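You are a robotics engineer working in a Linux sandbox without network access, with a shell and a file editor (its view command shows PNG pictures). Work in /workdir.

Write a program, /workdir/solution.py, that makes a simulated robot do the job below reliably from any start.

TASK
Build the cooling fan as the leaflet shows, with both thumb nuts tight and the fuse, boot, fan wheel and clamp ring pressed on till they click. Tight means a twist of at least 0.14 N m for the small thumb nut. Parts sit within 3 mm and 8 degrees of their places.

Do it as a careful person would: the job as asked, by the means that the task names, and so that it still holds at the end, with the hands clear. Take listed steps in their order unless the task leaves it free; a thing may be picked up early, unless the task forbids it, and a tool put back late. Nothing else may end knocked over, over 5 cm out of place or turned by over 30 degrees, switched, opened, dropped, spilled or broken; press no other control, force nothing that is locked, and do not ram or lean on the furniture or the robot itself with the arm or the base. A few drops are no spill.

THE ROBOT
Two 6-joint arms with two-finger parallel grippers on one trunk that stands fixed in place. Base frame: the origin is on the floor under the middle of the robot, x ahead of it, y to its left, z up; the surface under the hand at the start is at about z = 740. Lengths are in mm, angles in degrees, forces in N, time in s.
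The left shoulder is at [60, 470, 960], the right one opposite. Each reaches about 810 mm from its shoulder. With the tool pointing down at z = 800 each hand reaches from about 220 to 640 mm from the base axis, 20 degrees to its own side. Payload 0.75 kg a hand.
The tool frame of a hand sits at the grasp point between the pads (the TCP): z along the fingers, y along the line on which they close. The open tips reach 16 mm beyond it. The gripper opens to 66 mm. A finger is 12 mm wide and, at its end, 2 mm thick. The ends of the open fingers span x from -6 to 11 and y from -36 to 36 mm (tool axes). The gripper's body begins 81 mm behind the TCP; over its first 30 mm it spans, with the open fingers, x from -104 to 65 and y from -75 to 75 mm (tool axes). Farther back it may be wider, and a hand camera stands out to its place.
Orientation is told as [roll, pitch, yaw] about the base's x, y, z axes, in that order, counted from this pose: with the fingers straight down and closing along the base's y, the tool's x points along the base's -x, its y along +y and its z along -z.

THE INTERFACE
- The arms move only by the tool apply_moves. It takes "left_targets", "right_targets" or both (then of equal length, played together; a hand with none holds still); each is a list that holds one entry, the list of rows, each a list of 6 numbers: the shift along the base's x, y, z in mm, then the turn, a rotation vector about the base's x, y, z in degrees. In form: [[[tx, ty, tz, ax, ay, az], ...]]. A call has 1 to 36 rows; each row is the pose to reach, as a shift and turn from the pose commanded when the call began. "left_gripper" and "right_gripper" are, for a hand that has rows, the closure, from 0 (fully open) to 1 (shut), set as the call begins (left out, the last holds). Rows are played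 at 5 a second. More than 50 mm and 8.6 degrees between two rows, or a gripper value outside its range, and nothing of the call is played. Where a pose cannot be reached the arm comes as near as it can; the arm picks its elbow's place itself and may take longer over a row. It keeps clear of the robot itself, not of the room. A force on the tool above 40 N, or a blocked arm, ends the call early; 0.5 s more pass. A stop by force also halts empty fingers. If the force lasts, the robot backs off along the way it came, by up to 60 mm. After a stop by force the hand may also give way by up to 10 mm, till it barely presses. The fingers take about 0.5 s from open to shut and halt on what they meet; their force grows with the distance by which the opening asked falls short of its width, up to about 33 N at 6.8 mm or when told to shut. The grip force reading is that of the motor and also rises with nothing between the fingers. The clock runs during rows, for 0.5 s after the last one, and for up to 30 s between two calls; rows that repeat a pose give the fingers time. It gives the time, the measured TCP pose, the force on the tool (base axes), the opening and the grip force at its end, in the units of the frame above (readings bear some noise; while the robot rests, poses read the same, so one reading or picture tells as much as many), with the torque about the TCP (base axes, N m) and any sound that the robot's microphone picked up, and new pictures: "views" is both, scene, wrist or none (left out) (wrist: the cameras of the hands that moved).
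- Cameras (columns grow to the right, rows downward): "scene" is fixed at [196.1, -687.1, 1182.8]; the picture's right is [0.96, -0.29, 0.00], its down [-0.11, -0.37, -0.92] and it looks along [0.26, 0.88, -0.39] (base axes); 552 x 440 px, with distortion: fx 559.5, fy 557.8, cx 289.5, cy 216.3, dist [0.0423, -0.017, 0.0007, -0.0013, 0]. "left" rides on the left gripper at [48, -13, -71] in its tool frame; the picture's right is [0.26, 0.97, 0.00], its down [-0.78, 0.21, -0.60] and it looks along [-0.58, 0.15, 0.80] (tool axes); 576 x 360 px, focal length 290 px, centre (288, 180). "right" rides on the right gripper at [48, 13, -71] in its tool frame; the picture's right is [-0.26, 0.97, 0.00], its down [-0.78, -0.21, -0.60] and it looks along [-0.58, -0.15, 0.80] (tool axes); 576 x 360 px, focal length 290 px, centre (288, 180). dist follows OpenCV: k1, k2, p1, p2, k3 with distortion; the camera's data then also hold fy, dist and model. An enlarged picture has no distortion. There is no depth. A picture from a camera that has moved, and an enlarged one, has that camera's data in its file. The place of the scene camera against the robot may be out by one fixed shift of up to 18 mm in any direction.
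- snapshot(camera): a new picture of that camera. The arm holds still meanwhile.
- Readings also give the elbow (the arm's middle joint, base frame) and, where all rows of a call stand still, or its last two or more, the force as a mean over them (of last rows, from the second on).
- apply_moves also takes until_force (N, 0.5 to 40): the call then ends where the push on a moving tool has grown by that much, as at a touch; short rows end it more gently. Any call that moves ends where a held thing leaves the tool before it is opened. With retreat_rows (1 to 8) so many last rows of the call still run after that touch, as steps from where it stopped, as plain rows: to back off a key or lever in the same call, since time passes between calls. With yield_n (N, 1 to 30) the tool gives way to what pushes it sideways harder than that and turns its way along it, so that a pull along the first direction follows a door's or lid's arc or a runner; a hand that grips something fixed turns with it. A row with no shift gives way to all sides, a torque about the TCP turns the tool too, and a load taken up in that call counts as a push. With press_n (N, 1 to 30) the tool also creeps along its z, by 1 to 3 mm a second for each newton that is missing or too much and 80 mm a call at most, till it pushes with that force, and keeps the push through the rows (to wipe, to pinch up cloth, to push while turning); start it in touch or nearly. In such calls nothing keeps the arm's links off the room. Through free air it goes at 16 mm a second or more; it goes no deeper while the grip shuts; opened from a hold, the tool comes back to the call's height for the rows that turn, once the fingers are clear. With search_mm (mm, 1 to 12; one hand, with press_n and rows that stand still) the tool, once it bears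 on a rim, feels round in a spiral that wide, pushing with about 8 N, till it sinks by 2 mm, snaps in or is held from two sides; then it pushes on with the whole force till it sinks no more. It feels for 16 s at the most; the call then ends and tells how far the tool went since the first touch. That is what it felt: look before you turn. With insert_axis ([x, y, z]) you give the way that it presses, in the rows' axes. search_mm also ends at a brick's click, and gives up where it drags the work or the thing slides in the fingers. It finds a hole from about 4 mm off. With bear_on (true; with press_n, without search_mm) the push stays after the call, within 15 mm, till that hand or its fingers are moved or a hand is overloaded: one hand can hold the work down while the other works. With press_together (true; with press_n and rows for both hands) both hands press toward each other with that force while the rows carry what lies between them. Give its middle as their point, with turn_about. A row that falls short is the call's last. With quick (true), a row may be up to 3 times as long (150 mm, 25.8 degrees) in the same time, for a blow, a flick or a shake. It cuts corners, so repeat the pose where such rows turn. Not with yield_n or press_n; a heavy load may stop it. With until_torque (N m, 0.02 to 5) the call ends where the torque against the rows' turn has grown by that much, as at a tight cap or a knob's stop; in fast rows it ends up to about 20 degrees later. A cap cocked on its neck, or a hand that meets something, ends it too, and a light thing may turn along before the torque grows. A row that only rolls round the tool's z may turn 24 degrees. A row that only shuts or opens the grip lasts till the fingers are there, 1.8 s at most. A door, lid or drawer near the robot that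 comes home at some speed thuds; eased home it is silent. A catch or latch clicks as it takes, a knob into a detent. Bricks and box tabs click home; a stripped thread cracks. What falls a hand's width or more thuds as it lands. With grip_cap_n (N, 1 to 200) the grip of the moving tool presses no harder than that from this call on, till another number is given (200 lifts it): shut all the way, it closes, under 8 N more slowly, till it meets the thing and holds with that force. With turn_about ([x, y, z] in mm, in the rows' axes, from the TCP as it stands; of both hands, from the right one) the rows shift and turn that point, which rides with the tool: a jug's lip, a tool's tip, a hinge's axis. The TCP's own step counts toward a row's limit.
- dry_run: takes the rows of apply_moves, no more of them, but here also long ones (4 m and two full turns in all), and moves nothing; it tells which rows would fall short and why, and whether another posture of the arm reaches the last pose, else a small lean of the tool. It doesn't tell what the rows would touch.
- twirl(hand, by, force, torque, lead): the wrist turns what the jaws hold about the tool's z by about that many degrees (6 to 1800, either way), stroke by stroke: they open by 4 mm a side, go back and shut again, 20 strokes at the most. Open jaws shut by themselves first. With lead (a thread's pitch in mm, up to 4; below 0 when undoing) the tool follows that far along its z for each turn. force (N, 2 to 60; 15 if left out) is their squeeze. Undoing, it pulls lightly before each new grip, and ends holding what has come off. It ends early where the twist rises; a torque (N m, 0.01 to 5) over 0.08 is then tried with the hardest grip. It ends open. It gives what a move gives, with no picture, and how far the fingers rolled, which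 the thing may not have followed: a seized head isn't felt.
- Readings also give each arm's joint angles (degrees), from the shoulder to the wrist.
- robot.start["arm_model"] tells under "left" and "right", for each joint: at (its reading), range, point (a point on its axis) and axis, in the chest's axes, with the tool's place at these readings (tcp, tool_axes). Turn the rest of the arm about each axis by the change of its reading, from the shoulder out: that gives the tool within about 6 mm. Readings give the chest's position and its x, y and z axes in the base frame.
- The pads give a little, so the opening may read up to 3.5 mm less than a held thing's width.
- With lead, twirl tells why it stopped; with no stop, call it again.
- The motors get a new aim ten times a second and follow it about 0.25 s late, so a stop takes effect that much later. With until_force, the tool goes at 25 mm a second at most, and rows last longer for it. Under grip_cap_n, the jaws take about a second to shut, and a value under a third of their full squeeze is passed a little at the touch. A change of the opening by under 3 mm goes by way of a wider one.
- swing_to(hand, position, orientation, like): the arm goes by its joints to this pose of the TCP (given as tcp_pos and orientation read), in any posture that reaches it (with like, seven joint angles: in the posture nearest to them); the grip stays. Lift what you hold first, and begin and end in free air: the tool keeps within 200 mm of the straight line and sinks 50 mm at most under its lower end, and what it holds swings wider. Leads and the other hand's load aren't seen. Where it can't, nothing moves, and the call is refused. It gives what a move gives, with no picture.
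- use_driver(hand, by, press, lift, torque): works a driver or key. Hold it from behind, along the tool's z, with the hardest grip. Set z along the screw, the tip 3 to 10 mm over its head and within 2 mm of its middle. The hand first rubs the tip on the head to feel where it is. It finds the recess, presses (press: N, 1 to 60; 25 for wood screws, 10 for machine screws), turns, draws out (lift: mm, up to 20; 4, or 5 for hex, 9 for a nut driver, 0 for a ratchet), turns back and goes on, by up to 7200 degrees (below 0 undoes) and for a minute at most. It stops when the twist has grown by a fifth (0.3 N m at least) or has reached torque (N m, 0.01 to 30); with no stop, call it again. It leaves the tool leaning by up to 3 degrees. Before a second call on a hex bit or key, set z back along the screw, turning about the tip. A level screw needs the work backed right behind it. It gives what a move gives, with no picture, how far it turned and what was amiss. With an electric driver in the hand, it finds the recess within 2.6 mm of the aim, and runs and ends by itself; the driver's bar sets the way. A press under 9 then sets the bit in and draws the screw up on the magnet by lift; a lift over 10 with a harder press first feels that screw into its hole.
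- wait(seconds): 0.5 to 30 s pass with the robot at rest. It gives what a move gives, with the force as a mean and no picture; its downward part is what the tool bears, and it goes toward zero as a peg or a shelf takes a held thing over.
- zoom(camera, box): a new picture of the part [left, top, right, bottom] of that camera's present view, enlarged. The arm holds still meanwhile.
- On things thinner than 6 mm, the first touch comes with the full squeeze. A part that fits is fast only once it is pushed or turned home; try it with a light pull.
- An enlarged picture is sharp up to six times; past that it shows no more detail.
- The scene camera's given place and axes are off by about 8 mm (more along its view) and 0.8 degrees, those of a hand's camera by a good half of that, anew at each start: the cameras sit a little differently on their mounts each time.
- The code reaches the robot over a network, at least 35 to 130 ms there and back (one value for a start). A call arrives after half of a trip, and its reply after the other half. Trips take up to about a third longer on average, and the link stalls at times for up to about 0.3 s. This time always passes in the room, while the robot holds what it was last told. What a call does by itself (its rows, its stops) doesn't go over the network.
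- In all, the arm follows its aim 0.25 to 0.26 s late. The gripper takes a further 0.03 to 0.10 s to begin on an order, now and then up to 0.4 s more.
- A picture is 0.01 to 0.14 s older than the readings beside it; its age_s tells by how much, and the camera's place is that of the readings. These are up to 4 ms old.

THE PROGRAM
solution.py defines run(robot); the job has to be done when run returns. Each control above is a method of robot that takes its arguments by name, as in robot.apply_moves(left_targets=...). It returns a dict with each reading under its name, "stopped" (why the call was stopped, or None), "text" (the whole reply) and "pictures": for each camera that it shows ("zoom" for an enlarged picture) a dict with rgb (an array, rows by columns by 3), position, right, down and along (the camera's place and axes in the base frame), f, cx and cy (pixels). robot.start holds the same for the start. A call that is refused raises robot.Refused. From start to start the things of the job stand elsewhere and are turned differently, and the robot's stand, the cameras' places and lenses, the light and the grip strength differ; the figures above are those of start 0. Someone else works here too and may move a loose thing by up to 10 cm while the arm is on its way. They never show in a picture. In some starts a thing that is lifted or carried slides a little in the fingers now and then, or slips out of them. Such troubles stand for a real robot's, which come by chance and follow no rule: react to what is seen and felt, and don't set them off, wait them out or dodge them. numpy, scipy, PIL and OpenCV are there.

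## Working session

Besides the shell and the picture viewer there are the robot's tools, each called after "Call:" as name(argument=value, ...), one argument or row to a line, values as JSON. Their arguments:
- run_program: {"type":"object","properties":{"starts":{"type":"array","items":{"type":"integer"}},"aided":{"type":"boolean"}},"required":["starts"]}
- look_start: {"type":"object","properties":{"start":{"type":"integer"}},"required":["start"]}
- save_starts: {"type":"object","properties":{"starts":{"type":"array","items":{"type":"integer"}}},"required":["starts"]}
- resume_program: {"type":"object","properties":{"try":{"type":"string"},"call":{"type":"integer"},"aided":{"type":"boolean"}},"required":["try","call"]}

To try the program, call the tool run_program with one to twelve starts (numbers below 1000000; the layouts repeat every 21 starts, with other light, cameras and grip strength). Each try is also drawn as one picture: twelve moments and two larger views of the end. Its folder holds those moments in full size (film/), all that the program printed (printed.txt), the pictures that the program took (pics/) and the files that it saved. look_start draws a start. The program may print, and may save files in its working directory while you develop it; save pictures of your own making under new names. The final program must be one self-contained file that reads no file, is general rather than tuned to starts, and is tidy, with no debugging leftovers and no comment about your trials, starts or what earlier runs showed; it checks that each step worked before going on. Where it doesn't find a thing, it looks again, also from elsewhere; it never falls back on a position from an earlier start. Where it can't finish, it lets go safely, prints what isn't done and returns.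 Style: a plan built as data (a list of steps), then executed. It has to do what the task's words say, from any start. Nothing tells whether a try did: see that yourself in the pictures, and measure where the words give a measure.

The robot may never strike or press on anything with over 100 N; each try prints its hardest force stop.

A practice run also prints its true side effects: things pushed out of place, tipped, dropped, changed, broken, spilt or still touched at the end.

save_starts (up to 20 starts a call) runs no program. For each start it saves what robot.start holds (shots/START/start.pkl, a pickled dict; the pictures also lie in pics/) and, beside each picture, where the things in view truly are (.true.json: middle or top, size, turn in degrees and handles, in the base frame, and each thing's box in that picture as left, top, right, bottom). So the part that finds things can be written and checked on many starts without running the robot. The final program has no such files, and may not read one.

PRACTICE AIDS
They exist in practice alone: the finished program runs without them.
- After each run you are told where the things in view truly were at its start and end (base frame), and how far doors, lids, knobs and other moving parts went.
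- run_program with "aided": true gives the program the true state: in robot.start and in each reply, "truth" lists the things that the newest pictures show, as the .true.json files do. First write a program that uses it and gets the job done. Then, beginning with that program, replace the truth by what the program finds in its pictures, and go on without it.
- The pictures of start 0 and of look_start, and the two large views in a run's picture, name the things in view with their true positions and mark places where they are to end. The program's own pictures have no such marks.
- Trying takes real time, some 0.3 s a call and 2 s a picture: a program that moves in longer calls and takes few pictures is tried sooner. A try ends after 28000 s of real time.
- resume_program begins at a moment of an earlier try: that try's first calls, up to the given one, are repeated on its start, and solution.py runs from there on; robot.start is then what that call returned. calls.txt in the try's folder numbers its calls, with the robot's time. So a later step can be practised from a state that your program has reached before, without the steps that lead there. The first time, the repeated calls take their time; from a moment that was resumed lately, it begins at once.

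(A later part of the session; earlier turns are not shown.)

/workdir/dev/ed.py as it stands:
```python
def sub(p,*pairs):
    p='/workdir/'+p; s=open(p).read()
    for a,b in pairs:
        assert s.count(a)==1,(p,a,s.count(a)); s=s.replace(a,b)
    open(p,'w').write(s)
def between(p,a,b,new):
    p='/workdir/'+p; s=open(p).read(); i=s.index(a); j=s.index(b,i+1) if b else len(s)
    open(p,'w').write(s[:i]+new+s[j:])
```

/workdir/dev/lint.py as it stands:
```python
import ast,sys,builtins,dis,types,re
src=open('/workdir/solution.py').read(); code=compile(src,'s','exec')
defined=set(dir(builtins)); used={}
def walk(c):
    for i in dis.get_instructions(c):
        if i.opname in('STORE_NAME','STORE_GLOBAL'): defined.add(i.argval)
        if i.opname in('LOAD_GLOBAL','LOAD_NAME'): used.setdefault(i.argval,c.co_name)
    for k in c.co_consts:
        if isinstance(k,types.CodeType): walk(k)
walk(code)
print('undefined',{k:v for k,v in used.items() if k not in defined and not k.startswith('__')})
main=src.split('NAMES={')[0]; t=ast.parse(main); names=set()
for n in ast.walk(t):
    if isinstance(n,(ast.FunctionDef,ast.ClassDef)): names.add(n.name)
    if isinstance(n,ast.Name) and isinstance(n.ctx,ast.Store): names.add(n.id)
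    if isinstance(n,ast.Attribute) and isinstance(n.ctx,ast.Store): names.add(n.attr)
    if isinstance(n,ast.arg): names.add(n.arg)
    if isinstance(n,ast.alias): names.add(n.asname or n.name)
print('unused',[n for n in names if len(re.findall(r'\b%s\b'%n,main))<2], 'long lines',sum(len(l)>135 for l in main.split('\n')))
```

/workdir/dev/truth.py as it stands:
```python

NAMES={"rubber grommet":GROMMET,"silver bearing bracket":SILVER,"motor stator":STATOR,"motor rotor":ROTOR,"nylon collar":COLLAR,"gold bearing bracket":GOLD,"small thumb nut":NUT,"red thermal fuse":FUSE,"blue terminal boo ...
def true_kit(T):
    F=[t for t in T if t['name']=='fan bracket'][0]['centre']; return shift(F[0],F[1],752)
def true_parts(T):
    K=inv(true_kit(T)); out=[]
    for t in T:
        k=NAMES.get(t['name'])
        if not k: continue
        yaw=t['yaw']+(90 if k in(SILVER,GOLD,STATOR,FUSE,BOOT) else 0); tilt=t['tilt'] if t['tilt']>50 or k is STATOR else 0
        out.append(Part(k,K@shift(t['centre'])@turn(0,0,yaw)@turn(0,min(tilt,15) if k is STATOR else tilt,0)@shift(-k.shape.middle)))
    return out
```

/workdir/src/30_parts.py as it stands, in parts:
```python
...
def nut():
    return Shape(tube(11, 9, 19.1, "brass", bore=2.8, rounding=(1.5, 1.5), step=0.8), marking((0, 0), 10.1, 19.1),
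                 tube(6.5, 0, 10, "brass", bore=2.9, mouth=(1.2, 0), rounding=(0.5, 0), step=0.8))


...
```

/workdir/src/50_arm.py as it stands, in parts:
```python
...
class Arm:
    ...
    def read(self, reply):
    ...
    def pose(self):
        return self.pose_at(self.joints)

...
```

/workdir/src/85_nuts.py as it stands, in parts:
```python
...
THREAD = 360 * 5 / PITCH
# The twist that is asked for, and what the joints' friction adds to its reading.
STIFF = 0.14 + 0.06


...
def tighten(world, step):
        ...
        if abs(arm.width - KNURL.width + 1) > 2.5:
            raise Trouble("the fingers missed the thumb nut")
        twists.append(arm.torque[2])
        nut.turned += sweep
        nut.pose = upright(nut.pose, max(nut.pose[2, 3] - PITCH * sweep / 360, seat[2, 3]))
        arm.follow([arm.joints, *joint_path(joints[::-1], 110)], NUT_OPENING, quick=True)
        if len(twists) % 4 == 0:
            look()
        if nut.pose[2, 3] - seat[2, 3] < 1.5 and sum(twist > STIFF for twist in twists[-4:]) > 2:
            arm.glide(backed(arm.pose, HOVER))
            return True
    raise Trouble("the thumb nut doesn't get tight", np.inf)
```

```bash
cd /workdir; cat src/80_skills.py src/78_bench.py; cat dev/harness.py
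```

```text
# ---------------------------------------------------------------------------
# Setting a part on its seat, watched from the side by the other hand
# ---------------------------------------------------------------------------

TOE = shift(8.5, 0.0, FINGERTIP[2])
ASTRAY = 4.5


def post_watcher(world, arm, tools, points):
    """Put the other hand where it sees some points from the side while this one works through the tool poses."""
    watcher, focus = arm.other, points.mean(0)
    busy = np.vstack([arm.balls(joints) for joints in arm.joints_for(tools)])
    screens = [(arm.shape(), tools[0]), (BASE, world.base), *[(part.shape, part.pose) for part in world.parts if part.fitted]]
    own_view = heading(focus - (tools[0] @ arm.mount)[:3, 3])

    def cost(tool):
        view, awkward = watcher.view_from(tool, FULL_WIDTH), posture_cost(watcher, tool)
        if np.isinf(awkward) or ball_gap(watcher.balls(watcher.joints_for(tool)), busy) < 45 or tool[2, 3] < 110:
            return np.inf
        in_line = np.cos(np.radians(heading(focus - view.eye) - own_view))
        return awkward / 3 + 8 * in_line ** 2 + norm(focus - view.eye) / 60 + 8 * (1 - view.shows(points, screens).mean())

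    posts = [facing(watcher, focus, swerve, slope, distance) for swerve in range(-75, 76, 15)
             for slope in (18, 28) for distance in (230, 280, 340, 400)]
    costs, present = [cost(post) for post in posts], cost(watcher.pose)
    for index in np.argsort(costs)[:4]:
        if costs[index] + 1.2 >= present or travel(world, watcher, watcher.joints_for(posts[index]), FULL_WIDTH, insist=False):
            break


class Seating:
    """A held part on its way down to its seat."""

    def __init__(self, world, step, move):
        self.world, self.step, self.move, self.arm, self.part = world, step, move, move.arm, move.arm.part

    def above(self, height):
        return shift(0, 0, height) @ self.part.kind.twin(self.world.base @ self.step.seat, self.arm.pose @ self.arm.held)

    @property
    def miss(self):
        return difference(self.arm.pose @ self.arm.held, self.above(0))

    def measure(self):
        """Look at the part from both sides. Gives whether it still sits in the hand as the move was planned for."""
        arm, planned = self.arm, inv(self.move.hold.pose)
        self.part.needs_new_hold = not measure_load(self.world, arm, [arm, arm.other])
        change = difference(self.part.kind.twin(arm.held, planned), planned)
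        return not self.part.needs_new_hold and norm(change * (1, 1, 1, 0.6, 0.6, 0.6)) < 7

    def make_sure(self):
        if not self.measure():
            raise Trouble(f"the {self.part.kind.name} has slid in the fingers", 0.5)

    def arrive(self):
        world, arm, rise = self.world, self.arm, self.step.gates[0]
        tools = [shift(0, 0, height) @ self.move.end @ inv(arm.held) for height in (rise + 5, rise + 24, 0)]
        travel(world, arm, arm.joints_for(tools[1]))
        post_watcher(world, arm, tools, apply(tools[0] @ arm.held, self.part.shape.cloud[::8]))
        self.make_sure()
        lower(arm, self.above(rise + 8), 8, 2)

    def line_up(self, gate, threaded):
        lower(self.arm, self.above(gate + 5), 9, self.step.force, threaded, ASTRAY)
        lower(self.arm, self.above(gate + 2.5), 2.5, 2, threaded, ASTRAY)
        for _ in range(4):
            if norm(self.miss * SIDEWAYS * (1, 1, 0, 1, 1, 1)) < 0.7 or self.miss[2] < gate - 1:
                break
            self.arm.edge_toward(self.above(self.miss[2] - 0.5), self.arm.held, SIDEWAYS, threaded)

    def is_on(self):
        return self.miss[2] < self.step.gates[0] - 3 and norm(self.miss[:2]) < 3.3 and norm(self.miss[3:]) < 12

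    def start_on(self):
        """Ease the part onto the tip of its studs, shaft or tab. Gives whether it went."""
        gate, force = self.step.gates[0], self.step.force
        self.line_up(gate, False)
        lower(self.arm, self.above(gate - 4), 2.5, min(force, 10), False, 1.2)
        if self.miss[2] < gate - 2.5:
            lower(self.arm, self.above(max(gate - 7, 0)), 2.5, force, True, ASTRAY)
            self.measure()
        return self.is_on()

    def slide_down(self):
        """Lower the part past the heights at which it may catch. Gives whether it is still on."""
        arm, force, end = self.arm, self.step.force, -0.5 if self.step.clicks else self.move.let_go + 1
        for gate in self.step.gates[1:]:
            for attempt in range(3):
                if self.miss[2] < gate - 2.5:
                    break
                if attempt:
                    arm.glide(self.above(gate + 5) @ inv(arm.held), 4, touching=True)
                    self.measure()
                if not self.is_on():
                    return False
                self.line_up(gate, True)
                lower(arm, self.above(gate - 4), 2.5, force, True, ASTRAY)
        if lower(arm, self.above(end), 9.0, force, True, ASTRAY) > 3:
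            self.measure()
        return self.is_on()

    def descend(self):
        arm = self.arm
        for _ in range(4):
            if not self.is_on():
                self.make_sure()
            if (self.is_on() or self.start_on()) and self.slide_down():
                release(self.world, arm)
                return
            arm.glide(shift(0, 0, self.step.gates[0] + 9 - self.miss[2]) @ arm.pose, 5)
            for each in self.world.arms:
                each.forget(100)
        self.part.needs_new_hold, self.part.slot_seen = True, False
        raise Trouble(f"the {self.part.kind.name} doesn't go on", 2)


def plan_tamp(world, part, drop):
    """The arm and the tool pose with which the fingertips can press a part down by some way."""
    height, opening = part.kind.crown
    cloud, crown = world.obstacles(part), shift(apply(part.pose, height * UP))
    tools = np.array([crown @ leaning(azimuth, lean) @ inv(TOE) for azimuth in range(-120, 121, 10) for lean in range(0, 66, 5)])
    options = sorted(((cost, arm, tool) for arm in world.arms for cost, tool in zip(posture_cost(arm, tools), tools)),
                     key=lambda option: option[0])
    for cost, arm, tool in options:
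        if np.isfinite(cost + posture_cost(arm, backed(tool, HOVER))):
            ways = [backed(tool, HOVER), backed(tool, 15), tool, shift(0, 0, -drop) @ tool]
            if min(*hand_gaps(arm, opening, ways, cloud), gap(arm.shape(opening), shift(0, 0, 3) @ tool, part.cloud)[1]) > 0.5:
                return arm, tool
    raise Trouble(f"the fingers don't reach the {part.kind.name}", 2)


def check_seat(world, part, step):
    """See where a part that is on its studs or shaft has come to rest. Gives how far it stands proud."""
    seat = part.kind.twin(world.base @ step.seat, part.pose)
    height = max(part.pose[2, 3] - seat[2, 3], 0) + 4
    for height in (height, step.gates[0]):
        part.pose = seat
        pictures = world.look(*[(arm, np.vstack([part.cloud, part.cloud + height * UP]), 8) for arm in world.arms])
        fit = fit_over(world, part, pictures, seat, height)
        if fit.score > SEEN:
            part.pose = part.kind.twin(fit.pose, seat)
            return (part.cloud - apply(seat, part.shape.cloud))[:, 2].max()
    world.lose(part)
    raise Trouble(f"the {part.kind.name} isn't on its seat")


def bed_down(world, part, step):
    """Check a part that has been let go over its seat, and press it down if it needs that. Gives whether it is home."""
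    def is_home():
        heard = any(arm.clicks for arm in world.arms) or part.tamps > 1
        return check_seat(world, part, step) < 2 + 0.3 * min(part.tamps, 3) and (heard or not step.clicks)

    if min(norm(arm.pose[:3, 3] - part.middle) for arm in world.arms) < 120 and is_home():
        return True
    drop = max(part.pose[2, 3] - step.seat[2, 3], 0)
    arm, tool = plan_tamp(world, part, min(drop, 10))
    travel(world, arm, arm.joints_for(backed(tool, HOVER)), part.kind.crown[1] + 20)
    post_watcher(world, arm, [backed(tool, HOVER), tool], part.cloud[::8])
    crown = apply(part.pose, part.kind.crown[0] * UP)
    if is_home():
        return True
    tool, arm.held = shift(apply(part.pose, part.kind.crown[0] * UP) - crown) @ tool, TOE
    part.tamps += 1
    arm.glide(backed(tool, 6), 6)
    arm.settle(shift(0, 0, 3.5) @ tool @ TOE, TOE, 0.8)
    arm.grip(part.kind.crown[1], grip_cap_n=6)
    lower(arm, shift(0, 0, -min(drop, 10) - 1.5) @ tool @ TOE, 2.5, min(step.force + 2 * part.tamps, 16))
    arm.glide(backed(arm.pose, 4), 4)
    arm.glide(backed(arm.pose, HOVER), 12, part.kind.crown[1] + 8)
    arm.grip(part.kind.crown[1] + 20, grip_cap_n=200)
    return False


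def is_threaded(world, part, step):
    miss = difference(part.pose, part.kind.twin(world.base @ step.seat, part.pose))
    return not world.holder(part) and norm(miss[:2]) < 4.5 and -4 < miss[2] < step.gates[0] - 1 and norm(miss[3:]) < 20


def fit_part(world, step):
    """Do the next thing that brings the part of a step onto its seat. Gives whether it is there."""
    parts = [part for part in world.parts if part.kind is step.kind and not part.fitted]
    empty_hands(world, parts)
    if not parts:
        search(world, step)
        return False
    part = min(parts, key=lambda part: (not world.holder(part), len(part.failed_grips) // 2, norm(part.middle - step.seat[:3, 3])))
    threaded, holder = is_threaded(world, part, step), world.holder(part)
    if threaded and part.tamps < 4:
        if bed_down(world, part, step):
            world.build_in(part, step.seat)
        return part.fitted
    move = plan_move(world, part, step)
    if not move:
        if holder:
            put_away(world, holder)
        else:
            make_room(world, part)
    elif threaded:
        part.tamps = 0
        grasp(world, part, move)
        Seating(world, step, move).descend()
    elif not holder:
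        pick(world, part, move)
        if part.kind.slotted and not part.slot_seen:
            show_foot(world, move.arm)
    elif move.is_last:
        seating = Seating(world, step, move)
        seating.arrive()
        seating.descend()
    else:
        put_down(world, holder, move.end)
    return False


# ---------------------------------------------------------------------------
# Bringing the work within easy reach
# ---------------------------------------------------------------------------

MOST_DRAWN = 45.0
DRAG_FORCE = 11.0
# How far the two tabs and the coil may be from the left or else the right shoulder for the fingers to have room.
EASY_REACH = {(26, 11, 0): (695, 657), (26, -11, 0): (657, 695), (14, 0, 0): (668, 668)}


def overreach(world, base):
    return max(min(norm((apply(base, place) - arm.shoulder[:3, 3])[:2]) - reach for arm, reach in zip(world.arms, reaches))
               for place, reaches in EASY_REACH.items())


def is_under(part, base):
    return not part.fitted and (abs(apply(inv(base), part.cloud)[:, :2]) < (79, 89)).all(1).any()


def is_behind(part, base):
    x, y, _ = apply(inv(base), part.middle)
    return not part.fitted and not part.kind.weight and x > 65 and abs(y) < 110


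def plan_drag(world):
    """The arm that should draw the base nearer and the way to draw it, or no arm."""
    options = [(max(overreach(world, world.base), 0), None, np.zeros(3))]
    for arm, swerve, length in itertools.product(world.arms, (-30, -15, 0, 15, 30), np.arange(MOST_DRAWN, 15, -4)):
        way = apply(turn(0, 0, heading(arm.shoulder[:3, 3]) + swerve), (length, 0, 0))
        base = shift(way) @ world.base
        if norm(base[:2, 3]) < MOST_DRAWN + 1:
            clearing = sum(6 + 14 * part.kind.weight for part in world.parts if is_under(part, base))
            options.append((max(overreach(world, base), 0) + 16 + clearing + (length + abs(swerve)) / 20, arm, way))
    return min(options, key=lambda option: option[0])[1:]


def drag_base(world, arm, way):
    """Take a stud between the fingers and slide the base along the board."""
    stud, cloud = apply(world.base, (AXIS_X, arm.side * STUD_Y, 60)), world.obstacles()
    tools = [shift(stud) @ leaning(heading(stud - arm.shoulder[:3, 3]) + swerve, lean) @ shift(0, 0, 4) @ inv(PADS)
             for swerve in (-15, 0, 15) for lean in range(25, 56, 5)]
    costs = [posture_cost(arm, tool) + posture_cost(arm, backed(tool, HOVER))
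             + crowding(min(hand_gaps(arm, 22, [backed(tool, HOVER), tool, shift(way) @ tool], cloud))) for tool in tools]
    if np.isinf(min(costs)):
        raise Trouble("the fingers don't reach the stud", np.inf)
    tool = tools[np.argmin(costs)]
    travel(world, arm, arm.joints_for(backed(tool, HOVER)), FULL_WIDTH)
    world.look((arm, [stud], 60))
    arm.glide(tool, 8, 22)
    arm.settle(tool @ PADS, PADS, 1.5)
    arm.grip(0)
    start = arm.pose
    if arm.width > SHUT:
        path = arm.joints_for(line_to(start, shift(way) @ start, 5))
        arm.follow(path, touching=True, strain=arm.strain(PADS, DRAG_FORCE * unit(way)))
        arm.follow([arm.joints], touching=True)
        moved = (arm.pose @ PADS - start @ PADS)[:3, 3] * (1, 1, 0)
        trailing = turn(0, 0, np.cross(moved, world.base[:3, 3] - stud)[2] / 130)
        world.place_base(shift(stud + moved) @ trailing @ shift(-stud) @ world.base)
    arm.grip(22)
    arm.glide(backed(arm.pose, HOVER + 20), 12, FULL_WIDTH)
    world.look((arm, world.fan.cloud, 0))
    if norm(apply(world.base, (AXIS_X, arm.side * STUD_Y, 60)) - stud) < 5:
        raise Trouble("the base doesn't slide", 4)


def arrange_bench(world, _):
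    """Fetch the parts that the motor is going to hide, and draw the base nearer if it stands far."""
    empty_hands(world)
    arm, way = plan_drag(world)
    for part in world.resting():
        if (is_behind(part, world.base) or arm and is_under(part, shift(way) @ world.base)) and move_aside(world, part):
            return False
    if arm:
        drag_base(world, arm, way)
    return not arm

# ======== dev harness ========
import pickle,os,time,glob,traceback
np.set_printoptions(precision=2,suppress=True,linewidth=200)
_LOG=open('log.txt','w'); _S=dict(n=0,n0=0,clock=0,img=0,t0=time.time(),world=None,truth=[],step=0,last=None)
def log(*a): print('[%d %.0f %.0f]'%(_S['n']+_S['n0'],_S['clock'],time.time()-_S['t0']),*a,file=_LOG,flush=True)
class Abort(BaseException): pass
class Proxy:
    def __init__(s,r): s._r=r; s.start=r.start; s.Refused=r.Refused
    def __getattr__(s,k):
        f=getattr(s._r,k)
        def g(**kw):
            if os.path.exists('/tmp/abort') or os.path.exists('abort'): raise Abort()
            _S['n']+=1; t=time.time(); r=f(**kw); _S['clock']=r.get('clock',_S['clock']); kk='pic' if k in('zoom','snapshot') else 'sim'; _S[kk]=_S.get(kk,0)+time.time()-t
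            if r.get('truth'): _S['truth']=r['truth']
            if k not in('zoom','snapshot'):
                extra=[l for l in r['text'].split('\n') if not l.startswith(('clock','left_','right_','chest','left joints','right joints','stops so far'))]
                if extra: log('   TEXT',k,extra)
            return r
        return g
def overlay(pic,items):
    im=(255*(pic.rgb/255.)**.7).astype(np.uint8)
    for sh,pose,col,scr in items:
        for p in trace(sh,pose,pic,scr).pixels: cv2.circle(im,(int(p[0]*16),int(p[1]*16)),12,col,-1,cv2.LINE_AA,4)
    if im.shape[1]>576:
        c=np.clip(pic.project(items[0][1][:3,3]),(288,180),pic.size-(288,180)).astype(int); im=im[c[1]-180:c[1]+180,c[0]-288:c[0]+288]
    return im
def keep(tag,ims):
    os.makedirs('o',exist_ok=True); _S['img']+=1
    cv2.imwrite('o/%03d_%s.jpg'%(_S['img'],tag.replace(' ','_')),np.hstack(ims)[...,::-1],[1,90]); return 'o%03d'%_S['img']
def wrapf(owner,name):
    def deco(w):
        f=owner[name] if isinstance(owner,dict) else getattr(owner,name)
        g=lambda *a,**k: w(f,*a,**k)
        owner.__setitem__(name,g) if isinstance(owner,dict) else setattr(owner,name,g)
    return deco
def ps(T): return '%s tilt %.0f %s yaw %.1f'%(T[:3,3].round(1),tilt_of(T),np.degrees(T[:2,2]).round(1),heading(T[:3,0]))
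def slim(p):
    q=copy.copy(p); q.smooth=None; q.fields={}; q.screens=[]; d=dict(q.__dict__); d['rgb']=cv2.imencode('.jpg',p.rgb,[1,98,cv2.IMWRITE_JPEG_SAMPLING_FACTOR,cv2.IMWRITE_JPEG_SAMPLING_FACTOR_444])[1]; return d
G=globals()
def near_truth(part,pose):
    w=_S['world']; F=[t for t in _S['truth'] if NAMES.get(t['name']) is part.kind]
    if not F or 'kit' not in _S: return ''
    mid=apply(pose,part.shape.middle); t=min(F,key=lambda t:norm(apply(_S['kit'],t['centre'])-mid))
    return 'TRUE d%s T%d z%s'%((mid-apply(_S['kit'],t['centre'])).round(),t['tilt'],np.array(t['foot_top_z'])-752)
def flush_fit():
    if _S['last']:
        world,part,pictures,b,r,st=_S['last']; _S['last']=None; scr=[(world.bench,np.eye(4))]+world.solids(part)
        o=keep(part.kind.name,[overlay(p,[(part.shape,r.pose,(255,0,255),scr),(BASE,world.base,(0,255,255),world.solids())]) for p in pictures])
        pickle.dump(dict(pics=[slim(p) for p in pictures],before=b,after=r.pose,state=st,kind=part.kind.name,part=world.parts.index(part) if part in world.parts else None),open('o/%s.pkl'%o[1:],'wb'))
        log(' refit',o,part.kind.name,'sc %.2f sh %.2f gr %.1f'%(r.score,r.share,100*r.grown),ps(r.pose),'moved',difference(part.kind.twin(r.pose,b),b).round(1),near_truth(part,r.pose))
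@wrapf(G,'refit')
def _(f,world,part,pictures,reach,prior):
    b=part.pose; r=f(world,part,pictures,reach,prior); L=_S['last']
    if L and (L[1] is not part or L[2][0] is not pictures[0]): flush_fit(); L=None
    if not L or r.score>L[4].score: _S['last']=(world,part,pictures,b,r,L[5] if L else copy.deepcopy(state_of(world)))
    return r
@wrapf(Arm,'call')
def _(f,arm,*a,**k): flush_fit(); return f(arm,*a,**k)
@wrapf(World,'take_bearings')
def _(f,world,arm,pictures,*a):
    b=arm.pose; r=f(world,arm,pictures,*a); log('  bearings',arm.name,r and '%.2f'%r.score,difference(arm.pose,b)); return r
@wrapf(World,'track_base')
def _(f,world,*a):
    b=world.base; f(world,*a)
    if norm(difference(world.base,b))>1.5: log('BASE MOVED',world.base[:2,3].round(1),'%.1f'%heading(world.base[:3,0]))
@wrapf(World,'lose')
def _(f,world,part): flush_fit(); log('LOST',part.kind.name,part.middle.round()); f(world,part)
@wrapf(Arm,'edge_toward')
def _(f,arm,goal,point,weights,touching=False,push=0):
    f(arm,goal,point,weights,touching,push); P=arm.pose@point; log('    edge',P[:3,3].round(1),difference(P,goal)[3:].round(1),'p%.0f F'%push,arm.force.round().astype(int),arm.width)
_REC=open('rec.pkl','wb')
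@wrapf(Arm,'follow')
def _(f,arm,path,width=None,touching=False,strain=0.0,**k):
    b=dict(n=_S['n'],arm=arm.name,q0=arm.joints,o0=arm.ordered,path=np.array(path),touching=touching,strain=strain,part=arm.part and arm.part.kind.name)
    f(arm,path,width,touching,strain,**k); pickle.dump(dict(b,q1=arm.joints,o1=arm.ordered,w=arm.width,F=arm.force,T=arm.torque),_REC); _REC.flush()
    if k.get('quick') and width==0: log('   stroke w',arm.width,'T',arm.torque,'F',arm.force.round(),(arm.pose@PADS)[:3,3].round(1))
@wrapf(G,'wiggle')
def _(f,arm,push):
    f(arm,push); log('    wiggle',(arm.pose@arm.held)[:3,3].round(1),'p%.0f F'%push,arm.force.round().astype(int),arm.width)
@wrapf(Arm,'glide')
def _(f,arm,goal,*a,**k):
    f(arm,goal,*a,**k); log('    glide',goal[:3,3].round(1),'miss',difference(arm.pose,goal).round(1),'F',arm.force.round())
@wrapf(Arm,'grip')
def _(f,arm,width,*a,**k):
    b=arm.pose; f(arm,width,*a,**k); log('  grip %.1f ->'%width,arm.width,arm.reply[arm.name+'_grasp_force'],'moved',difference(arm.pose,b).round(1))
@wrapf(G,'travel')
def _(f,world,arm,goal,*a,**k):
    r=f(world,arm,goal,*a,**k); log('  travel',arm.name,goal.round(),r); return r
@wrapf(G,'plan_move')
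def _(f,world,part,*a,**k):
    flush_fit(); t=time.time(); m=f(world,part,*a,**k)
    if not m: log('PLAN NONE',part.kind.name,ps(part.pose)); pickle.dump(state_of(world),open('noway%d.pkl'%_S['n'],'wb')); return m
    p,q=m.start@m.hold.pose,m.end@m.hold.pose
    log('PLAN',part.kind.name,part.middle.round(),'T%.0f'%tilt_of(part.pose),m.arm.name,m.hold.pinch.point,'az %d lean %d'%(heading(p[:3,2]),180-tilt_of(p)),'->',m.end[:3,3].round(),'T%.0f'%tilt_of(m.end),'az %d lean %d'%(heading(q[:3,2]),180-tilt_of(q)),m.arm.joints_for(q).round(),m.let_go,'%.1fs'%(time.time()-t)); return m
@wrapf(G,'find_parts')
def _(f,world,pictures):
    flush_fit(); b=list(world.parts); st=copy.deepcopy(state_of(world)); f(world,pictures)
    pickle.dump(dict(state=st,pics=[dict(slim(p),scr=[s[1] for s in p.screens]) for p in pictures]),open('survey%d.pkl'%_S['n'],'wb'))
    log('FOUND','; '.join('%s %s T%.0f'%(p.kind.name,p.middle.round(),tilt_of(p.pose)) for p in world.parts if p not in b),'MISSING',[k.name for k in missing(world)])
@wrapf(G,'read_slot')
def _(f,part,pose,picture,screens):
    r=f(part,pose,picture,screens); flush_fit(); log(' slot',part.slot_seen,rotvec(r).round()); return r
for _n in ('check_seat','inspect','measure_load','bed_down'):
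    def _w(f,*a,_n=_n,**k):
        try: r=f(*a,**k)
        finally: flush_fit()
        if r is not True and r is not np.True_: log(' '+_n,'->',r)
        return r
    wrapf(G,_n)(_w)
@wrapf(G,'plan_tamp')
def _(f,*a):
    arm,p=f(*a); log('TAMP',arm.name,'az %d lean %d'%(heading(p[:3,2]),180-tilt_of(p))); return arm,p
def nut_yaws(world):
    r=world.robot.snapshot(camera='scene'); log('NUTS',[(round(t['centre'][1]),t['yaw'],t['foot_top_z'][0]) for t in r.get('truth') or [] if NAMES.get(t['name']) is NUT])
@wrapf(G,'plan_strokes')
def _(f,*a):
    arm,p=f(*a); log('STROKES',arm.name,len(p),'az %d..%d lean %d'%(heading(p[0][:3,2]),heading(p[-1][:3,2]),180-tilt_of(p[0]))); return arm,p
@wrapf(G,'recover')
def _(f,world):
    import sys; flush_fit(); e=sys.exc_info()[1]; log('TROUBLE',repr(e),[x.name for x in traceback.extract_tb(e.__traceback__) if x.name not in('_','<lambda>','_w')] if e else '')
    _S['troubles']=_S.get('troubles',0)+1
    if _S['troubles']>MAX_TROUBLES: raise Abort()
    f(world)
MAX_TROUBLES=8; STOP_AT=99
def state_of(w):
    return dict(base=w.robot_base,fan=w.base,parts=[(p.kind.name,{k:v for k,v in p.__dict__.items() if k!='kind'}) for p in w.parts],last_seen={k.name:v for k,v in w.last_seen.items()},kit=_S.get('kit'),
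      arms=[({k:v for k,v in a.__dict__.items() if k not in('robot','other','part','lens','reply','pinch')},w.parts.index(a.part) if a.part in w.parts else None,a.part.kind.pinches.index(a.pinch) if a.part else None) for a in w.arms])
def set_state(w,st):
    K={k.name:k for k in KIT}
    w.assembly=list(BASE.pieces); w.place_base(st['fan']); w.robot_base=st['base']; w.parts=[Part(K[n],**{k:v for k,v in d.items() if k in Part.__dataclass_fields__}) for n,d in st['parts']]; w.last_seen={K[k]:v for k,v in st['last_seen'].items()}
    for p in w.parts:
        if p.is_landmark: w.build_in(p,min((s.seat for s in PLAN if s.kind is p.kind),key=lambda s:norm(apply(w.base@s,p.shape.middle)-p.middle)))
    for a,(d,i,j) in zip(w.arms,st['arms']):
        a.__dict__.update(d); a.part=None if i is None else w.parts[i]; a.pinch=a.part and a.part.kind.pinches[j]
def ckey(r): return '/workdir/ckpt/%s_%s_%s.pkl'%(r['clock'],'_'.join(map(str,r['left_tcp_pos'])),'_'.join(map(str,r['right_tcp_pos'])))
def checkpoint(w,tag):
    w.pause(); os.makedirs('/workdir/ckpt',exist_ok=True); pickle.dump((state_of(w),tag,_S['n']+_S['n0']),open(ckey(w.arms[0].reply),'wb')); log(' CHECKPOINT',tag)
def restore(w):
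    v=lambda f:np.array(os.path.basename(f)[:-4].split('_'),float)
    f=min(glob.glob('/workdir/ckpt/*.pkl'),key=lambda f:(max(norm(v(f)-v(ckey(w.robot.start))),.6),-os.path.getmtime(f)))
    st,tag,_S['n0']=pickle.load(open(f,'rb')); set_state(w,st); log('RESTORED',tag,'off by %.1f'%norm(v(f)-v(ckey(w.robot.start))))
    if st['kit'] is not None: _S['kit']=st['kit']
    return tag
def logged(step,i):
    def action(world,s):
        if i: checkpoint(world,i)
        r=step.action(world,s)
        if step.action is tighten: nut_yaws(world)
        return r
    return replace(step,action=action)
def dev_world(robot):
    robot=Proxy(robot)
    if robot.start['clock']>0: robot.start['pictures']=pickle.load(open('/workdir/shots/0/start.pkl','rb'))['pictures']
    w=_S['world']=World(robot)
    if robot.start['clock']>0: return w,restore(w)
    if any(t['name']=='fan bracket' for t in robot.start.get('truth') or []): _S['kit']=inv(true_kit(robot.start['truth']))
    return w,0
def dev_steps(): return PLAN
@wrapf(G,'plan_drag')
def _(f,world):
    r=f(world); log('DRAG over %.0f'%overreach(world,world.base),r[0] and r[0].name,r[1].round(),'base',world.base[:2,3].round(1),'%.1f'%heading(world.base[:3,0])); return r
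def run(robot):
    w,first=dev_world(robot)
    try:
        for i,step in list(enumerate(dev_steps()))[first:STOP_AT]:
            log('STEP',i,step.task); t=carry_out(w,logged(step,i))
            if t: log('GIVING UP',t); print('giving up',step.task,t); break
        else: log('BUILT'); print('built')
        withdraw(w)
    except Abort: print('aborted at',step.task)
    except Exception: log(traceback.format_exc()); raise
    finally: log('END sim %.0f pic %.0f cpu %.0f'%(_S.get('sim',0),_S.get('pic',0),time.process_time()))
```

```bash
cd /workdir; python - <<'EOF'
exec(open('/workdir/dev/ed.py').read())
sub('src/85_nuts.py',
("""# The twist that is asked for, and what the joints' friction adds to its reading.
STIFF = 0.14 + 0.06
""","""TIGHT = 0.14
TWIST_NOISE = 0.06
"""),
("""        if nut.pose[2, 3] - seat[2, 3] < 1.5 and sum(twist > STIFF for twist in twists[-4:]) > 2:
""","""        stiff = TIGHT + TWIST_NOISE * (nut.turned < THREAD + 720)
        if nut.pose[2, 3] - seat[2, 3] < 1.5 and sum(twist > stiff for twist in twists[-4:]) > 2:
"""))
EOF
./build.sh dev/truth.py dev/harness.py; python dev/lint.py; cat lg.sh; ls /tmp/abort
```

```text
2765 solution.py
undefined {}
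unused [] long lines 4
#!/bin/sh
# lg.sh RUN_startS [FROM TO]: without range the main events, with it all lines of these calls
f=/workdir/runs/$1/log.txt
if [ -z "$2" ]; then grep -E '^\[[0-9 ]+\] (TROUBLE|LOST|BASE|GIVING|BUILT|END|TAMP|NUTS|DRAG|PLAN NONE|STEP|STROKES|FOUND)|TEXT' $f | grep -v "\['stops so far[^']*'\]" | sed -E "s/STEP ([0-9]+) .*/S\1/; s/FOUND.*MISSING/MISSING/; s/'carry_out', 'action', //; s/ +TEXT apply_moves//; s/^\[([0-9]+) [0-9]+ [0-9]+\]/\1/; s/TROUBLE (Trouble|Stopped)//" | cut -c1-150 | head -${N:-60} | tr '\n' '|'; echo
else awk -v a=$2 -v b=$3 '{n=substr($1,2)+0; if(n>=a&&n<=b)print}' $f | grep -v -E "stops so far[^']*'\]|${X:-bearings}" | sed -E 's/^\[([0-9]+) [0-9]+ [0-9]+\]/\1/; s/ +/ /g; s/\[ /[/g; s/\. /  /g; s/ +/ /g' | cut -c1-200 | head -${N:-90}; fils: cannot access '/tmp/abort': No such file or directory
```

Call:
run_program(
  starts=[1,11],
  aided=true,
)

```text
start 1: the program ran to its end; ended at 1767 s after 1507 calls; force stops 1, the hardest at 40 N; side effects: none; picture: runs/036_start1/film.png
truly, at the start (base frame, mm): rubber grommet middle [438.0, 182.0, 757.0], turned -22.0 degrees; rubber grommet middle [407.0, 30.0, 748.0], turned -89.0 degrees; silver bearing bracket middle [482.0, 105.0, 758.0], turned -74.0 degrees; motor stator middle [583.0, 131.0, 772.0], turned 104.0 degrees; motor rotor middle [353.0, -96.0, 755.0], turned -88.0 degrees; nylon collar middle [517.0, 276.0, 744.0], turned -165.0 degrees; gold bearing bracket middle [406.0, 103.0, 758.0], turned 24.0 degrees; small thumb nut middle [439.0, -229.0, 761.0], turned -57.0 degrees; small thumb nut middle [429.0, -271.0, 761.0], turned -95.0 degrees; red thermal fuse middle [364.0, -259.0, 748.0], turned 23.0 degrees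; blue terminal boot middle [704.0, -256.0, 745.0], turned 95.0 degrees; fan wheel middle [480.0, -377.0, 760.0], turned -72.0 degrees; clamp ring middle [561.0, -176.0, 756.0], turned -49.0 degrees; fan bracket middle [562.0, -40.0, 794.0], turned -90.0 degrees; fan job board middle [555.0, -40.0, 752.0], turned -90.0 degrees
truly, at the end (base frame, mm): rubber grommet middle [545.0, -73.0, 775.0], turned -123.0 degrees; rubber grommet middle [546.0, -9.0, 775.0], turned 109.0 degrees; silver bearing bracket middle [545.0, -42.0, 786.0], turned -92.0 degrees; motor stator middle [562.0, -41.0, 803.0], turned -91.0 degrees; motor rotor middle [545.0, -41.0, 823.0], turned -174.0 degrees; nylon collar middle [545.0, -42.0, 813.0], turned -89.0 degrees; gold bearing bracket middle [546.0, -41.0, 818.0], turned 89.0 degrees; small thumb nut middle [546.0, -9.0, 835.0], turned -172.0 degrees; small thumb nut middle [545.0, -73.0, 835.0], turned -67.0 degrees; red thermal fuse middle [583.0, -31.0, 824.0], turned -87.0 degrees; blue terminal boot middle [365.0, 15.0, 745.0], turned 13.0 degrees; fan wheel middle [480.0, -377.0, 760.0], turned -72.0 degrees; clamp ring middle [556.0, -177.0, 756.0], turned -49.0 degrees; fan job board middle [551.0, -41.0, 752.0], turned -91.0 degrees; fan bracket middle [557.0, -41.0, 794.0], turned -91.0 degrees; fan leaflet middle [804.0, 32.0, 873.0], turned -90.0 degrees
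aborted at press the boot on the right tab

start 11: the program ran to its end; ended at 1530 s after 1204 calls; force stops 0; side effects: none; picture: runs/036_start11/film.png
truly, at the start (base frame, mm): rubber grommet middle [329.0, -99.0, 745.0], turned -116.0 degrees; rubber grommet middle [533.0, 208.0, 757.0], turned 72.0 degrees; silver bearing bracket middle [498.0, 317.0, 753.0], turned -85.0 degrees; motor stator middle [339.0, 230.0, 762.0], turned 86.0 degrees; motor rotor middle [479.0, -127.0, 793.0], turned -74.0 degrees; nylon collar middle [328.0, -8.0, 744.0], turned -99.0 degrees; gold bearing bracket middle [440.0, -274.0, 758.0], turned -55.0 degrees; small thumb nut middle [384.0, -321.0, 749.0], turned -162.0 degrees; small thumb nut middle [609.0, -47.0, 761.0], turned -72.0 degrees; red thermal fuse middle [398.0, -29.0, 760.0], turned -113.0 degrees; blue terminal boot middle [412.0, 55.0, 760.0], turned -76.0 degrees; fan wheel middle [570.0, -266.0, 772.0], turned 111.0 degrees; clamp ring middle [336.0, -46.0, 744.0], turned -133.0 degrees; fan bracket middle [512.0, 10.0, 794.0], turned -90.0 degrees; fan job board middle [505.0, 10.0, 752.0], turned -90.0 degrees
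truly, at the end (base frame, mm): rubber grommet middle [500.0, -23.0, 775.0], turned -172.0 degrees; silver bearing bracket middle [500.0, 10.0, 786.0], turned 90.0 degrees; motor stator middle [517.0, 10.0, 803.0], turned -90.0 degrees; small thumb nut middle [500.0, -22.0, 835.0], turned -95.0 degrees; small thumb nut middle [500.0, 42.0, 835.0], turned -126.0 degrees; red thermal fuse middle [537.0, 22.0, 825.0], turned 87.0 degrees; blue terminal boot middle [538.0, 0.0, 824.0], turned -96.0 degrees; fan wheel middle [500.0, 12.0, 862.0], turned -154.0 degrees; clamp ring middle [500.0, 13.0, 878.0], turned -170.0 degrees
built
```

```bash
cd /workdir; N=90 ./lg.sh 036_start1; echo; N=90 ./lg.sh 036_start11
```

```text
0 S0|23 S1|128 MISSING []|184 S2|240 S3|298 BASE MOVED [-4.9 -0.7] -0.9|333 S4|334 DRAG over 20 None [0. 0. 0.] base [-3.9 -0.7] -0.9|334 S5|423 S6|477 S7|478 PLAN NONE collar [37.   4.  23.3] tilt 55 [46.9  0.7] yaw 3.9|478 LOST collar [40.  4. 26.]|478 ('there is no way to take the collar') ['fit_part', 'make_room']|520 MISSING []|539 ('the collar lies otherwise than it seemed') ['fit_part', 'pick', 'grasp', 'look']|545 LOST collar [133. 244.   3.]|545 ("the collar isn't where it was") ['fit_part', 'pick', 'grasp', 'look', 'keep_in_sight']|586 MISSING []|587 TAMP right az 0 lean 35|597 LOST collar [-12.   0.  60.]|597 ("the collar isn't on its seat") ['fit_part', 'bed_down', 'is_home', 'check_seat']|638 MISSING []|691 S8|754 S9|802 S10|803 STROKES left 9 az -14..-75 lean 35|916 NUTS [(-7, -171.0, 826.0), (-271, -95.0, 752.0)]|916 S11|967 S12|968 STROKES right 14 az 90..-7 lean 25|1061 NUTS [(-8, -171.0, 826.0), (-72, -66.0, 826.0)]|1061 S13|1161 TAMP right az 40 lean 35|1177 ['heard: snap']|1203 ['heard: pop']|1257 ['heard: snap']|1270 S14|1291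 ['stopped in row 5 (right hand): the force on the tool passed its limit at 40 N (the readings are from after the stop); the commanded pose is now|1291 ('the right arm was stopped: stopped in row 5 (right hand): the force on the tool passed its limit at 40 N (the readings are from after the stop)|1314 ('the boot lies otherwise than it seemed') ['fit_part', 'pick', 'grasp', 'look']|1411 ('the boot has slid in the fingers') ['fit_part', 'descend', 'make_sure']|1483 ('the boot has slid in the fingers') ['fit_part', 'descend', 'make_sure']|1507 LOST boot [-156.   36.    7.]|1507 ("the boot isn't where it was") ['fit_part', 'pick', 'grasp', 'look', 'keep_in_sight']|1507 END sim 1830 pic 224 cpu 224|

0 S0|26 S1|131 MISSING []|191 S2|250 S3|308 S4|309 DRAG over -22 None [0. 0. 0.] base [ 0.8 -0.2] 0.0|342 DRAG over -22 None [0. 0. 0.] base [ 0.8 -0.2] 0.0|342 S5|394 S6|445 S7|501 S8|565 S9|613 S10|614 STROKES left 17 az 7..-112 lean 25|677 NUTS [(-321, -162.0, 740.0), (42, -126.0, 826.0)]|677 S11|762 S12|763 STROKES right 15 az 97..-7 lean 25|850 NUTS [(-22, -95.0, 826.0), (42, -126.0, 826.0)]|850 S13|929 ['heard: snap']|944 S14|1023 ['heard: snap']|1039 S15|1082 ['heard: snap']|1098 S16|1151 TAMP left az -39 lean 25|1177 TAMP left az -39 lean 25|1202 BUILT|1204 END sim 1498 pic 184 cpu 146|
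```

```bash
cd /workdir; N=120 ./lg.sh 036_start11 1070 1204
```

```text
1070 edge [-10.9 -1.3 115.3] [-2 0.5 -0.5] p0 F [-3 -4 1] 18.7
1071 edge [-11.6 -1.6 112.8] [-2.2 0.9 -0.8] p0 F [-7 -9 -2] 18.7
1072 edge [-11.3 0.2 113.1] [-1.9 0.9 -0.4] p0 F [-3 -4 1] 18.7
1073 edge [-12 -2 110.6] [-2.4 1.1 -0.8] p0 F [-4 -5 0] 18.7
1074 edge [-11.3 0.3 109.7] [-1.9 0.8 -0.4] p0 F [0 -1 1] 18.7
1075 edge [-12.4 -0.9 105.8] [-2.2 1 -0.4] p0 F [1 2 2] 18.7
1076 edge [-12 -1.1 105.4] [-2.1 0.9 -0.7] p0 F [1 1 2] 18.7
1080 refit o120 fan wheel sc 0.62 sh 0.83 gr 1.4 [-11.3 -1.4 104.5] tilt 2 [0.8 1.8] yaw -0.4 moved [0.7 0.4 -0.5 0.2 -0.1 -0 ] TRUE d[1 -2 -0.] T2 z[102 148.]
1081 edge [-10.7 -1.6 95 ] [-1.5 0.3 -0.5] p0 F [1 1 2] 18.7
1082 TEXT apply_moves ['heard: snap']
1082 edge [-10.6 -0.8 90.3] [-0.9 0.1 -0.4] p0 F [3 3 4] 18.7
1083 edge [-10.5 -0.7 90 ] [-0.9 0.1 -0.4] p0 F [3 3 7] 18.7
1084 edge [-10.3 -0.6 90.1] [-0.9 -0 0.1] p0 F [3 4 9] 18.7
1085 edge [-10.4 -0.5 90.1] [-0.8 -0 0.3] p0 F [1 1 8] 18.7
1086 wiggle [-11 -1.1 90.5] p3 F [-6 -8 -2] 18.7
1087 wiggle [-11 -1 90.2] p6 F [2 2 0] 18.7
1088 edge [-10.1 -0.2 90.1] [-0.5 -0.2 -0 ] p1 F [3 1 11] 18.7
1089 wiggle [-10.4 -0.5 90.2] p4 F [4 3 0] 18.7
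1090 wiggle [-11.4 -1.2 90 ] p7 F [0 -1 2] 18.7
1092 grip 25.7 -> 25.6 0.1 moved [0.6 -0.7 0.7 -0.1 -0.1 -0.1]
1093 glide [-24.2 -9.1 170.9] miss [-0.1 -0.4 -0.9 -0.1 -0.1 0.1] F [7 8 -1.]
1094 CHECKPOINT 15
1098 refit o121 fan wheel sc 0.69 sh 1.00 gr 0.8 [-11.8 -1 90.1] tilt 1 [-0.8 0.2] yaw -0.1 moved [-0.4 -0.3 0.1 -0.2 -0.8 -0 ] TRUE d[1 -1 1.] T1 z[89 132.]
1098 check_seat -> 0.7544694774452267
1098 STEP 16 press the clamp ring on the wheel
1099 CHECKPOINT 16
1099 PLAN clamp ring [-176 -56 -9.] T2 left (0, 0, 6.2) az -13 lean 26 -> [-11 -1 122.] T0 az -45 lean 25 [-45 46 54 -2 57 2.] 0.0 2.9s
1100 travel right [8 -25 118 0 70 0.] True
1101 travel left [-69 47 72 27 50 -68.] True
1104 refit o122 clamp ring sc 0.80 sh 1.00 gr 0.2 [-176.7 -57 -11.4] tilt 2 [2.1 0 ] yaw 16.9 moved [-0.8 -1.2 2.1 -0.6 4.3 0 ] TRUE d[-1 -1 1.] T180 z[-12 -3.]
1105 glide [-182 -55.4 25.1] miss [0.1 -0.2 0.5 -0.1 -0 -0.2] F [-3 7 2.]
1107 refit o123 clamp ring sc 0.71 sh 1.00 gr 0.6 [-176.5 -56.8 -11.9] tilt 0 [-0.2 0 ] yaw 18.0 moved [-0.4 0.2 0 -0 -0.3 0 ] TRUE d[-1 -1 1.] T180 z[-12 -3.]
1108 glide [-179.5 -56 11 ] miss [1.2 -0.5 1.2 -0.3 -0.2 0.3] F [-2 3 2.]
1109 edge [-176 -57.4 -6.3] [0.1 -0.1 -0.1] p0 F [-1 2 2] 33.8
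1110 edge [-175.6 -57 -5.5] [0.3 -0.1 0.3] p0 F [-4 7 2] 33.8
1111 edge [-176.4 -57.2 -5.7] [0.2 0.1 0.2] p0 F [-2 1 1] 33.8
1112 grip 0.0 -> 18.7 8.3 moved [-0.9 -0.2 -0.2 0.1 0.4 0 ]
1113 grip 0.0 -> 18.4 26.6 moved [0.7 0.2 0.2 0 -0.2 -0.1]
1114 glide [-178.9 -56.7 39.5] miss [-1.3 1.5 -2 0.4 0.4 -0.1] F [2 -3 -4.]
1117 refit o124 clamp ring sc 0.77 sh 0.90 gr -0.1 [-177.6 -55.4 20.7] tilt 2 [1.7 -0.3] yaw -15.5 moved [1.1 -0.1 1.3 0.1 1.3 0 ] TRUE d[-1 -0 1.] T180 z[19 28.]
1118 CHECKPOINT 16
1118 PLAN clamp ring [-178 -56 26.] T2 left (0, 0, 6.2) az -6 lean 24 -> [-11 -1 122.] T0 az -59 lean 25 [-43 46 55 -10 56 23.] 0.0 0.1s
1119 travel left [-43 44 51 -10 61 22.] True
1120 travel right [42 15 102 25 30 -34.] True
1125 refit o125 clamp ring sc 0.74 sh 0.89 gr -1.3 [-9.5 -1.5 150.4] tilt 2 [-1 -1.1] yaw -59.3 moved [0.6 -1.2 -1.1 0.7 -1.2 -0 ] TRUE d[1 -2 -0.] T179 z[150 159.]
1126 edge [-10.6 -1.6 145.1] [0.6 -0.4 -0.1] p0 F [1 0 2] 18.4
1127 edge [-11.2 -0.5 140 ] [0.6 -0.2 0.1] p0 F [1 -2 2] 18.4
1128 edge [-12.1 0.3 135.8] [0.7 0 0.2] p0 F [3 -1 2] 18.4
1131 refit o126 clamp ring sc 0.74 sh 0.88 gr 0.5 [-13 0.5 132.3] tilt 4 [1.9 3.2] yaw -60.1 moved [-0.2 0 0.2 -3.7 1.8 0 ] TRUE d[1 -1 -0.] T179 z[132 141.]
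1132 edge [-11.1 -0.1 133.9] [-1.6 -0.1 -0.5] p0 F [-7 7 0] 18.4
1133 edge [-10.5 -0.1 132.2] [-1.1 -0.2 0.1] p0 F [-8 7 -1] 18.4
1134 edge [-11.7 -0.8 132.6] [-0.6 -0.2 0 ] p0 F [-7 9 -1] 18.4
1135 edge [-11.4 -1.4 130.5] [-0.5 -0.2 -0.1] p0 F [-7 7 0] 18.4
1136 edge [-10.5 -0.2 128.5] [-0 -0.4 -0 ] p0 F [-7 8 0] 18.4
1137 edge [-11.8 -1.1 125.9] [-0.1 0.2 0 ] p0 F [-7 7 -1] 18.4
1138 edge [-10.3 -1.5 126.1] [-0.3 -0.3 -0.1] p0 F [-1 1 2] 18.4
1139 edge [-11.2 -0.7 122.3] [0.2 -0.1 -0.1] p0 F [1 -3 5] 18.4
1143 refit o127 clamp ring sc 0.74 sh 0.88 gr 1.7 [-11.2 -0.7 121.9] tilt 1 [-0.5 0.1] yaw -61.5 moved [0.3 -0.4 -0.6 -0.1 -0.5 0 ] TRUE d[2 -1 -1.] T177 z[122 132.]
1145 grip 25.4 -> 25.2 0.0 moved [0.7 0.1 0.1 -0 -0.2 -0 ]
1146 glide [-18.9 10 182.8] miss [-0.8 -0.1 -0.5 0.3 -0.1 -0.2] F [1 -2 -3.]
1147 CHECKPOINT 16
1151 refit o128 clamp ring sc 0.76 sh 1.00 gr 2.0 [-11 -0.6 121.7] tilt 1 [-0.9 -0.9] yaw -69.1 moved [0.1 -0 -0.3 0.9 -0.9 -0 ] TRUE d[1 -1 -1.] T180 z[122 131.]
1151 check_seat -> -0.05714258413378559
1151 TAMP left az -39 lean 25
1152 travel left [-47 43 50 1 64 -5.] True
1153 travel right [34 21 96 38 41 -63.] True
1158 refit o129 clamp ring sc 0.80 sh 1.00 gr 1.4 [-10.8 -0.7 122.1] tilt 2 [-1 -1.9] yaw -60.9 moved [0.1 -0.1 0.1 1.9 -1 -0 ] TRUE d[1 -1 -0.] T180 z[122 131.]
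1158 check_seat -> 0.43473208498966187
1159 glide [-11.2 -0.8 154.8] miss [-0.9 1.3 -3.2 0.4 0.3 0.2] F [-2 2 2.]
1160 edge [-11.4 -0.5 132.3] [-0.2 -0.1 0.1] p0 F [-4 4 1] 35.3
1161 edge [-11.3 -1.2 133.3] [-0.2 -0.1 0.1] p0 F [-2 2 -1] 35.3
1162 grip 15.0 -> 19.4 2.1 moved [-0 -0.4 0.3 -0.1 -0 -0.1]
1163 edge [-9 -1.9 133.5] [-0.3 -0.5 0.1] p0 F [-7 8 -1] 16.6
1164 edge [-10 -0.3 131.9] [-0 -0 0.1] p0 F [3 -3 6] 17.3
1165 edge [-9.8 -1.4 132 ] [-0.3 0.3 -0.4] p0 F [-4 3 3] 15.1
1166 edge [-9.8 -1 131.7] [-0.4 0.3 -0 ] p0 F [-5 5 6] 14.8
1167 edge [-9.6 -0.6 131.4] [-0.5 0.4 -0.6] p2 F [-1 2 11] 14.8
1168 edge [-9.6 -0.3 131.3] [-0.1 0 -0.6] p5 F [4 -4 16] 14.8
1169 edge [-9.8 -0.1 131 ] [0.3 -0.3 -0.3] p8 F [-4 4 16] 14.8
1170 glide [-9.8 -0.3 152.8] miss [-2.9 -0.2 -0.6 0 0.3 -0.2] F [8 -8 -2.]
1171 glide [-19.7 5.3 193.3] miss [-0.2 -0.8 0.9 -0.2 -0.2 -0.1] F [2 -2 -4.]
1172 grip 35.0 -> 34.6 0.0 moved [-0.2 -0.1 0.9 -0.1 -0.1 -0 ]
1172 bed_down -> False
1173 CHECKPOINT 16
1177 refit o130 clamp ring sc 0.82 sh 1.00 gr 1.5 [-11.1 0.2 122.2] tilt 1 [0.1 -0.6] yaw -62.2 moved [-0.2 0.6 0.2 0.6 0.1 0 ] TRUE d[1 -2 1.] T178 z[122 131.]
1177 check_seat -> 0.3010259585803965
1177 TAMP left az -39 lean 25
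1178 travel left [-46 42 52 0 62 -4.] True
1181 refit o131 clamp ring sc 0.82 sh 1.00 gr 1.9 [-11.1 0.1 122.2] tilt 1 [0 -0.7] yaw -63.9 moved [-0.2 0.1 0.2 0.7 0 0 ] TRUE d[1 -2 1.] T178 z[122 131.]
1181 check_seat -> 0.33300466130482675
1182 glide [-11.3 0.2 155 ] miss [-0.2 1.6 -2.8 0.2 0.2 -0 ] F [-2 2 1.]
1183 edge [-11.7 0.5 133.8] [-0.3 0 -0.2] p0 F [-1 0 1] 34.6
1184 edge [-11.8 0.4 132.3] [-0.3 0.1 -0.2] p0 F [-8 7 -1] 34.6
1185 edge [-9.2 -0.3 137.5] [-0.4 -0.3 0.2] p0 F [-7 7 -2] 34.6
1186 edge [-9.8 -0.3 136.5] [-0.4 -0.1 0.2] p0 F [1 -1 2] 34.6
1187 grip 15.0 -> 17.6 0.0 moved [-1.1 0.1 -2.6 -0 0.3 -0.1]
1188 edge [-11.5 0 133 ] [-0.4 0.4 -0.4] p0 F [0 0 3] 15.1
1189 edge [-9.8 -0.6 133.2] [-0.7 0.2 -0.2] p0 F [0 0 3] 15.1
1190 edge [-10 -0.5 132.8] [-0.7 0.3 -0.2] p0 F [-5 6 6] 15.1
1191 edge [-10 -0.8 132.5] [-0.7 0.2 -0.4] p2 F [1 -1 13] 15.1
1192 edge [-10.5 -0.4 132.3] [-0.7 0.3 -0.3] p5 F [-1 2 16] 15.1
1193 edge [-10.3 0.2 132.1] [-0.7 0.3 -0.3] p8 F [3 -3 21] 15.1
1194 edge [-10.2 0.2 132 ] [-0.8 0.4 -0.3] p13 F [1 -2 27] 15.1
1195 glide [-9.9 0.4 153.8] miss [-1.9 1.5 -2.9 0.2 0.4 -0.2] F [2 -2 -2.]
1196 glide [-18.5 8 191.9] miss [0.6 -0.9 3.1 -0.5 -0.5 -0 ] F [6 -7 -2.]
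1197 grip 35.0 -> 35.3 0.0 moved [-1.1 0.8 0.8 0.3 0.2 -0 ]
1197 bed_down -> False
1198 CHECKPOINT 16
1202 refit o132 clamp ring sc 0.78 sh 1.00 gr -1.8 [-11 0.5 122.2] tilt 1 [-0.5 -0.4] yaw -51.8 moved [-0.1 0.5 0.2 0.4 -0.5 0 ] TRUE d[1 -3 1.] T178 z[122 131.]
1202 check_seat -> 0.29463852170387383
1202 BUILT
1203 travel left [-8 -25 118 0 70 0.] True
1204 travel right [8 -25 118 0 70 0.] True
1204 END sim 1498 pic 184 cpu 146
```

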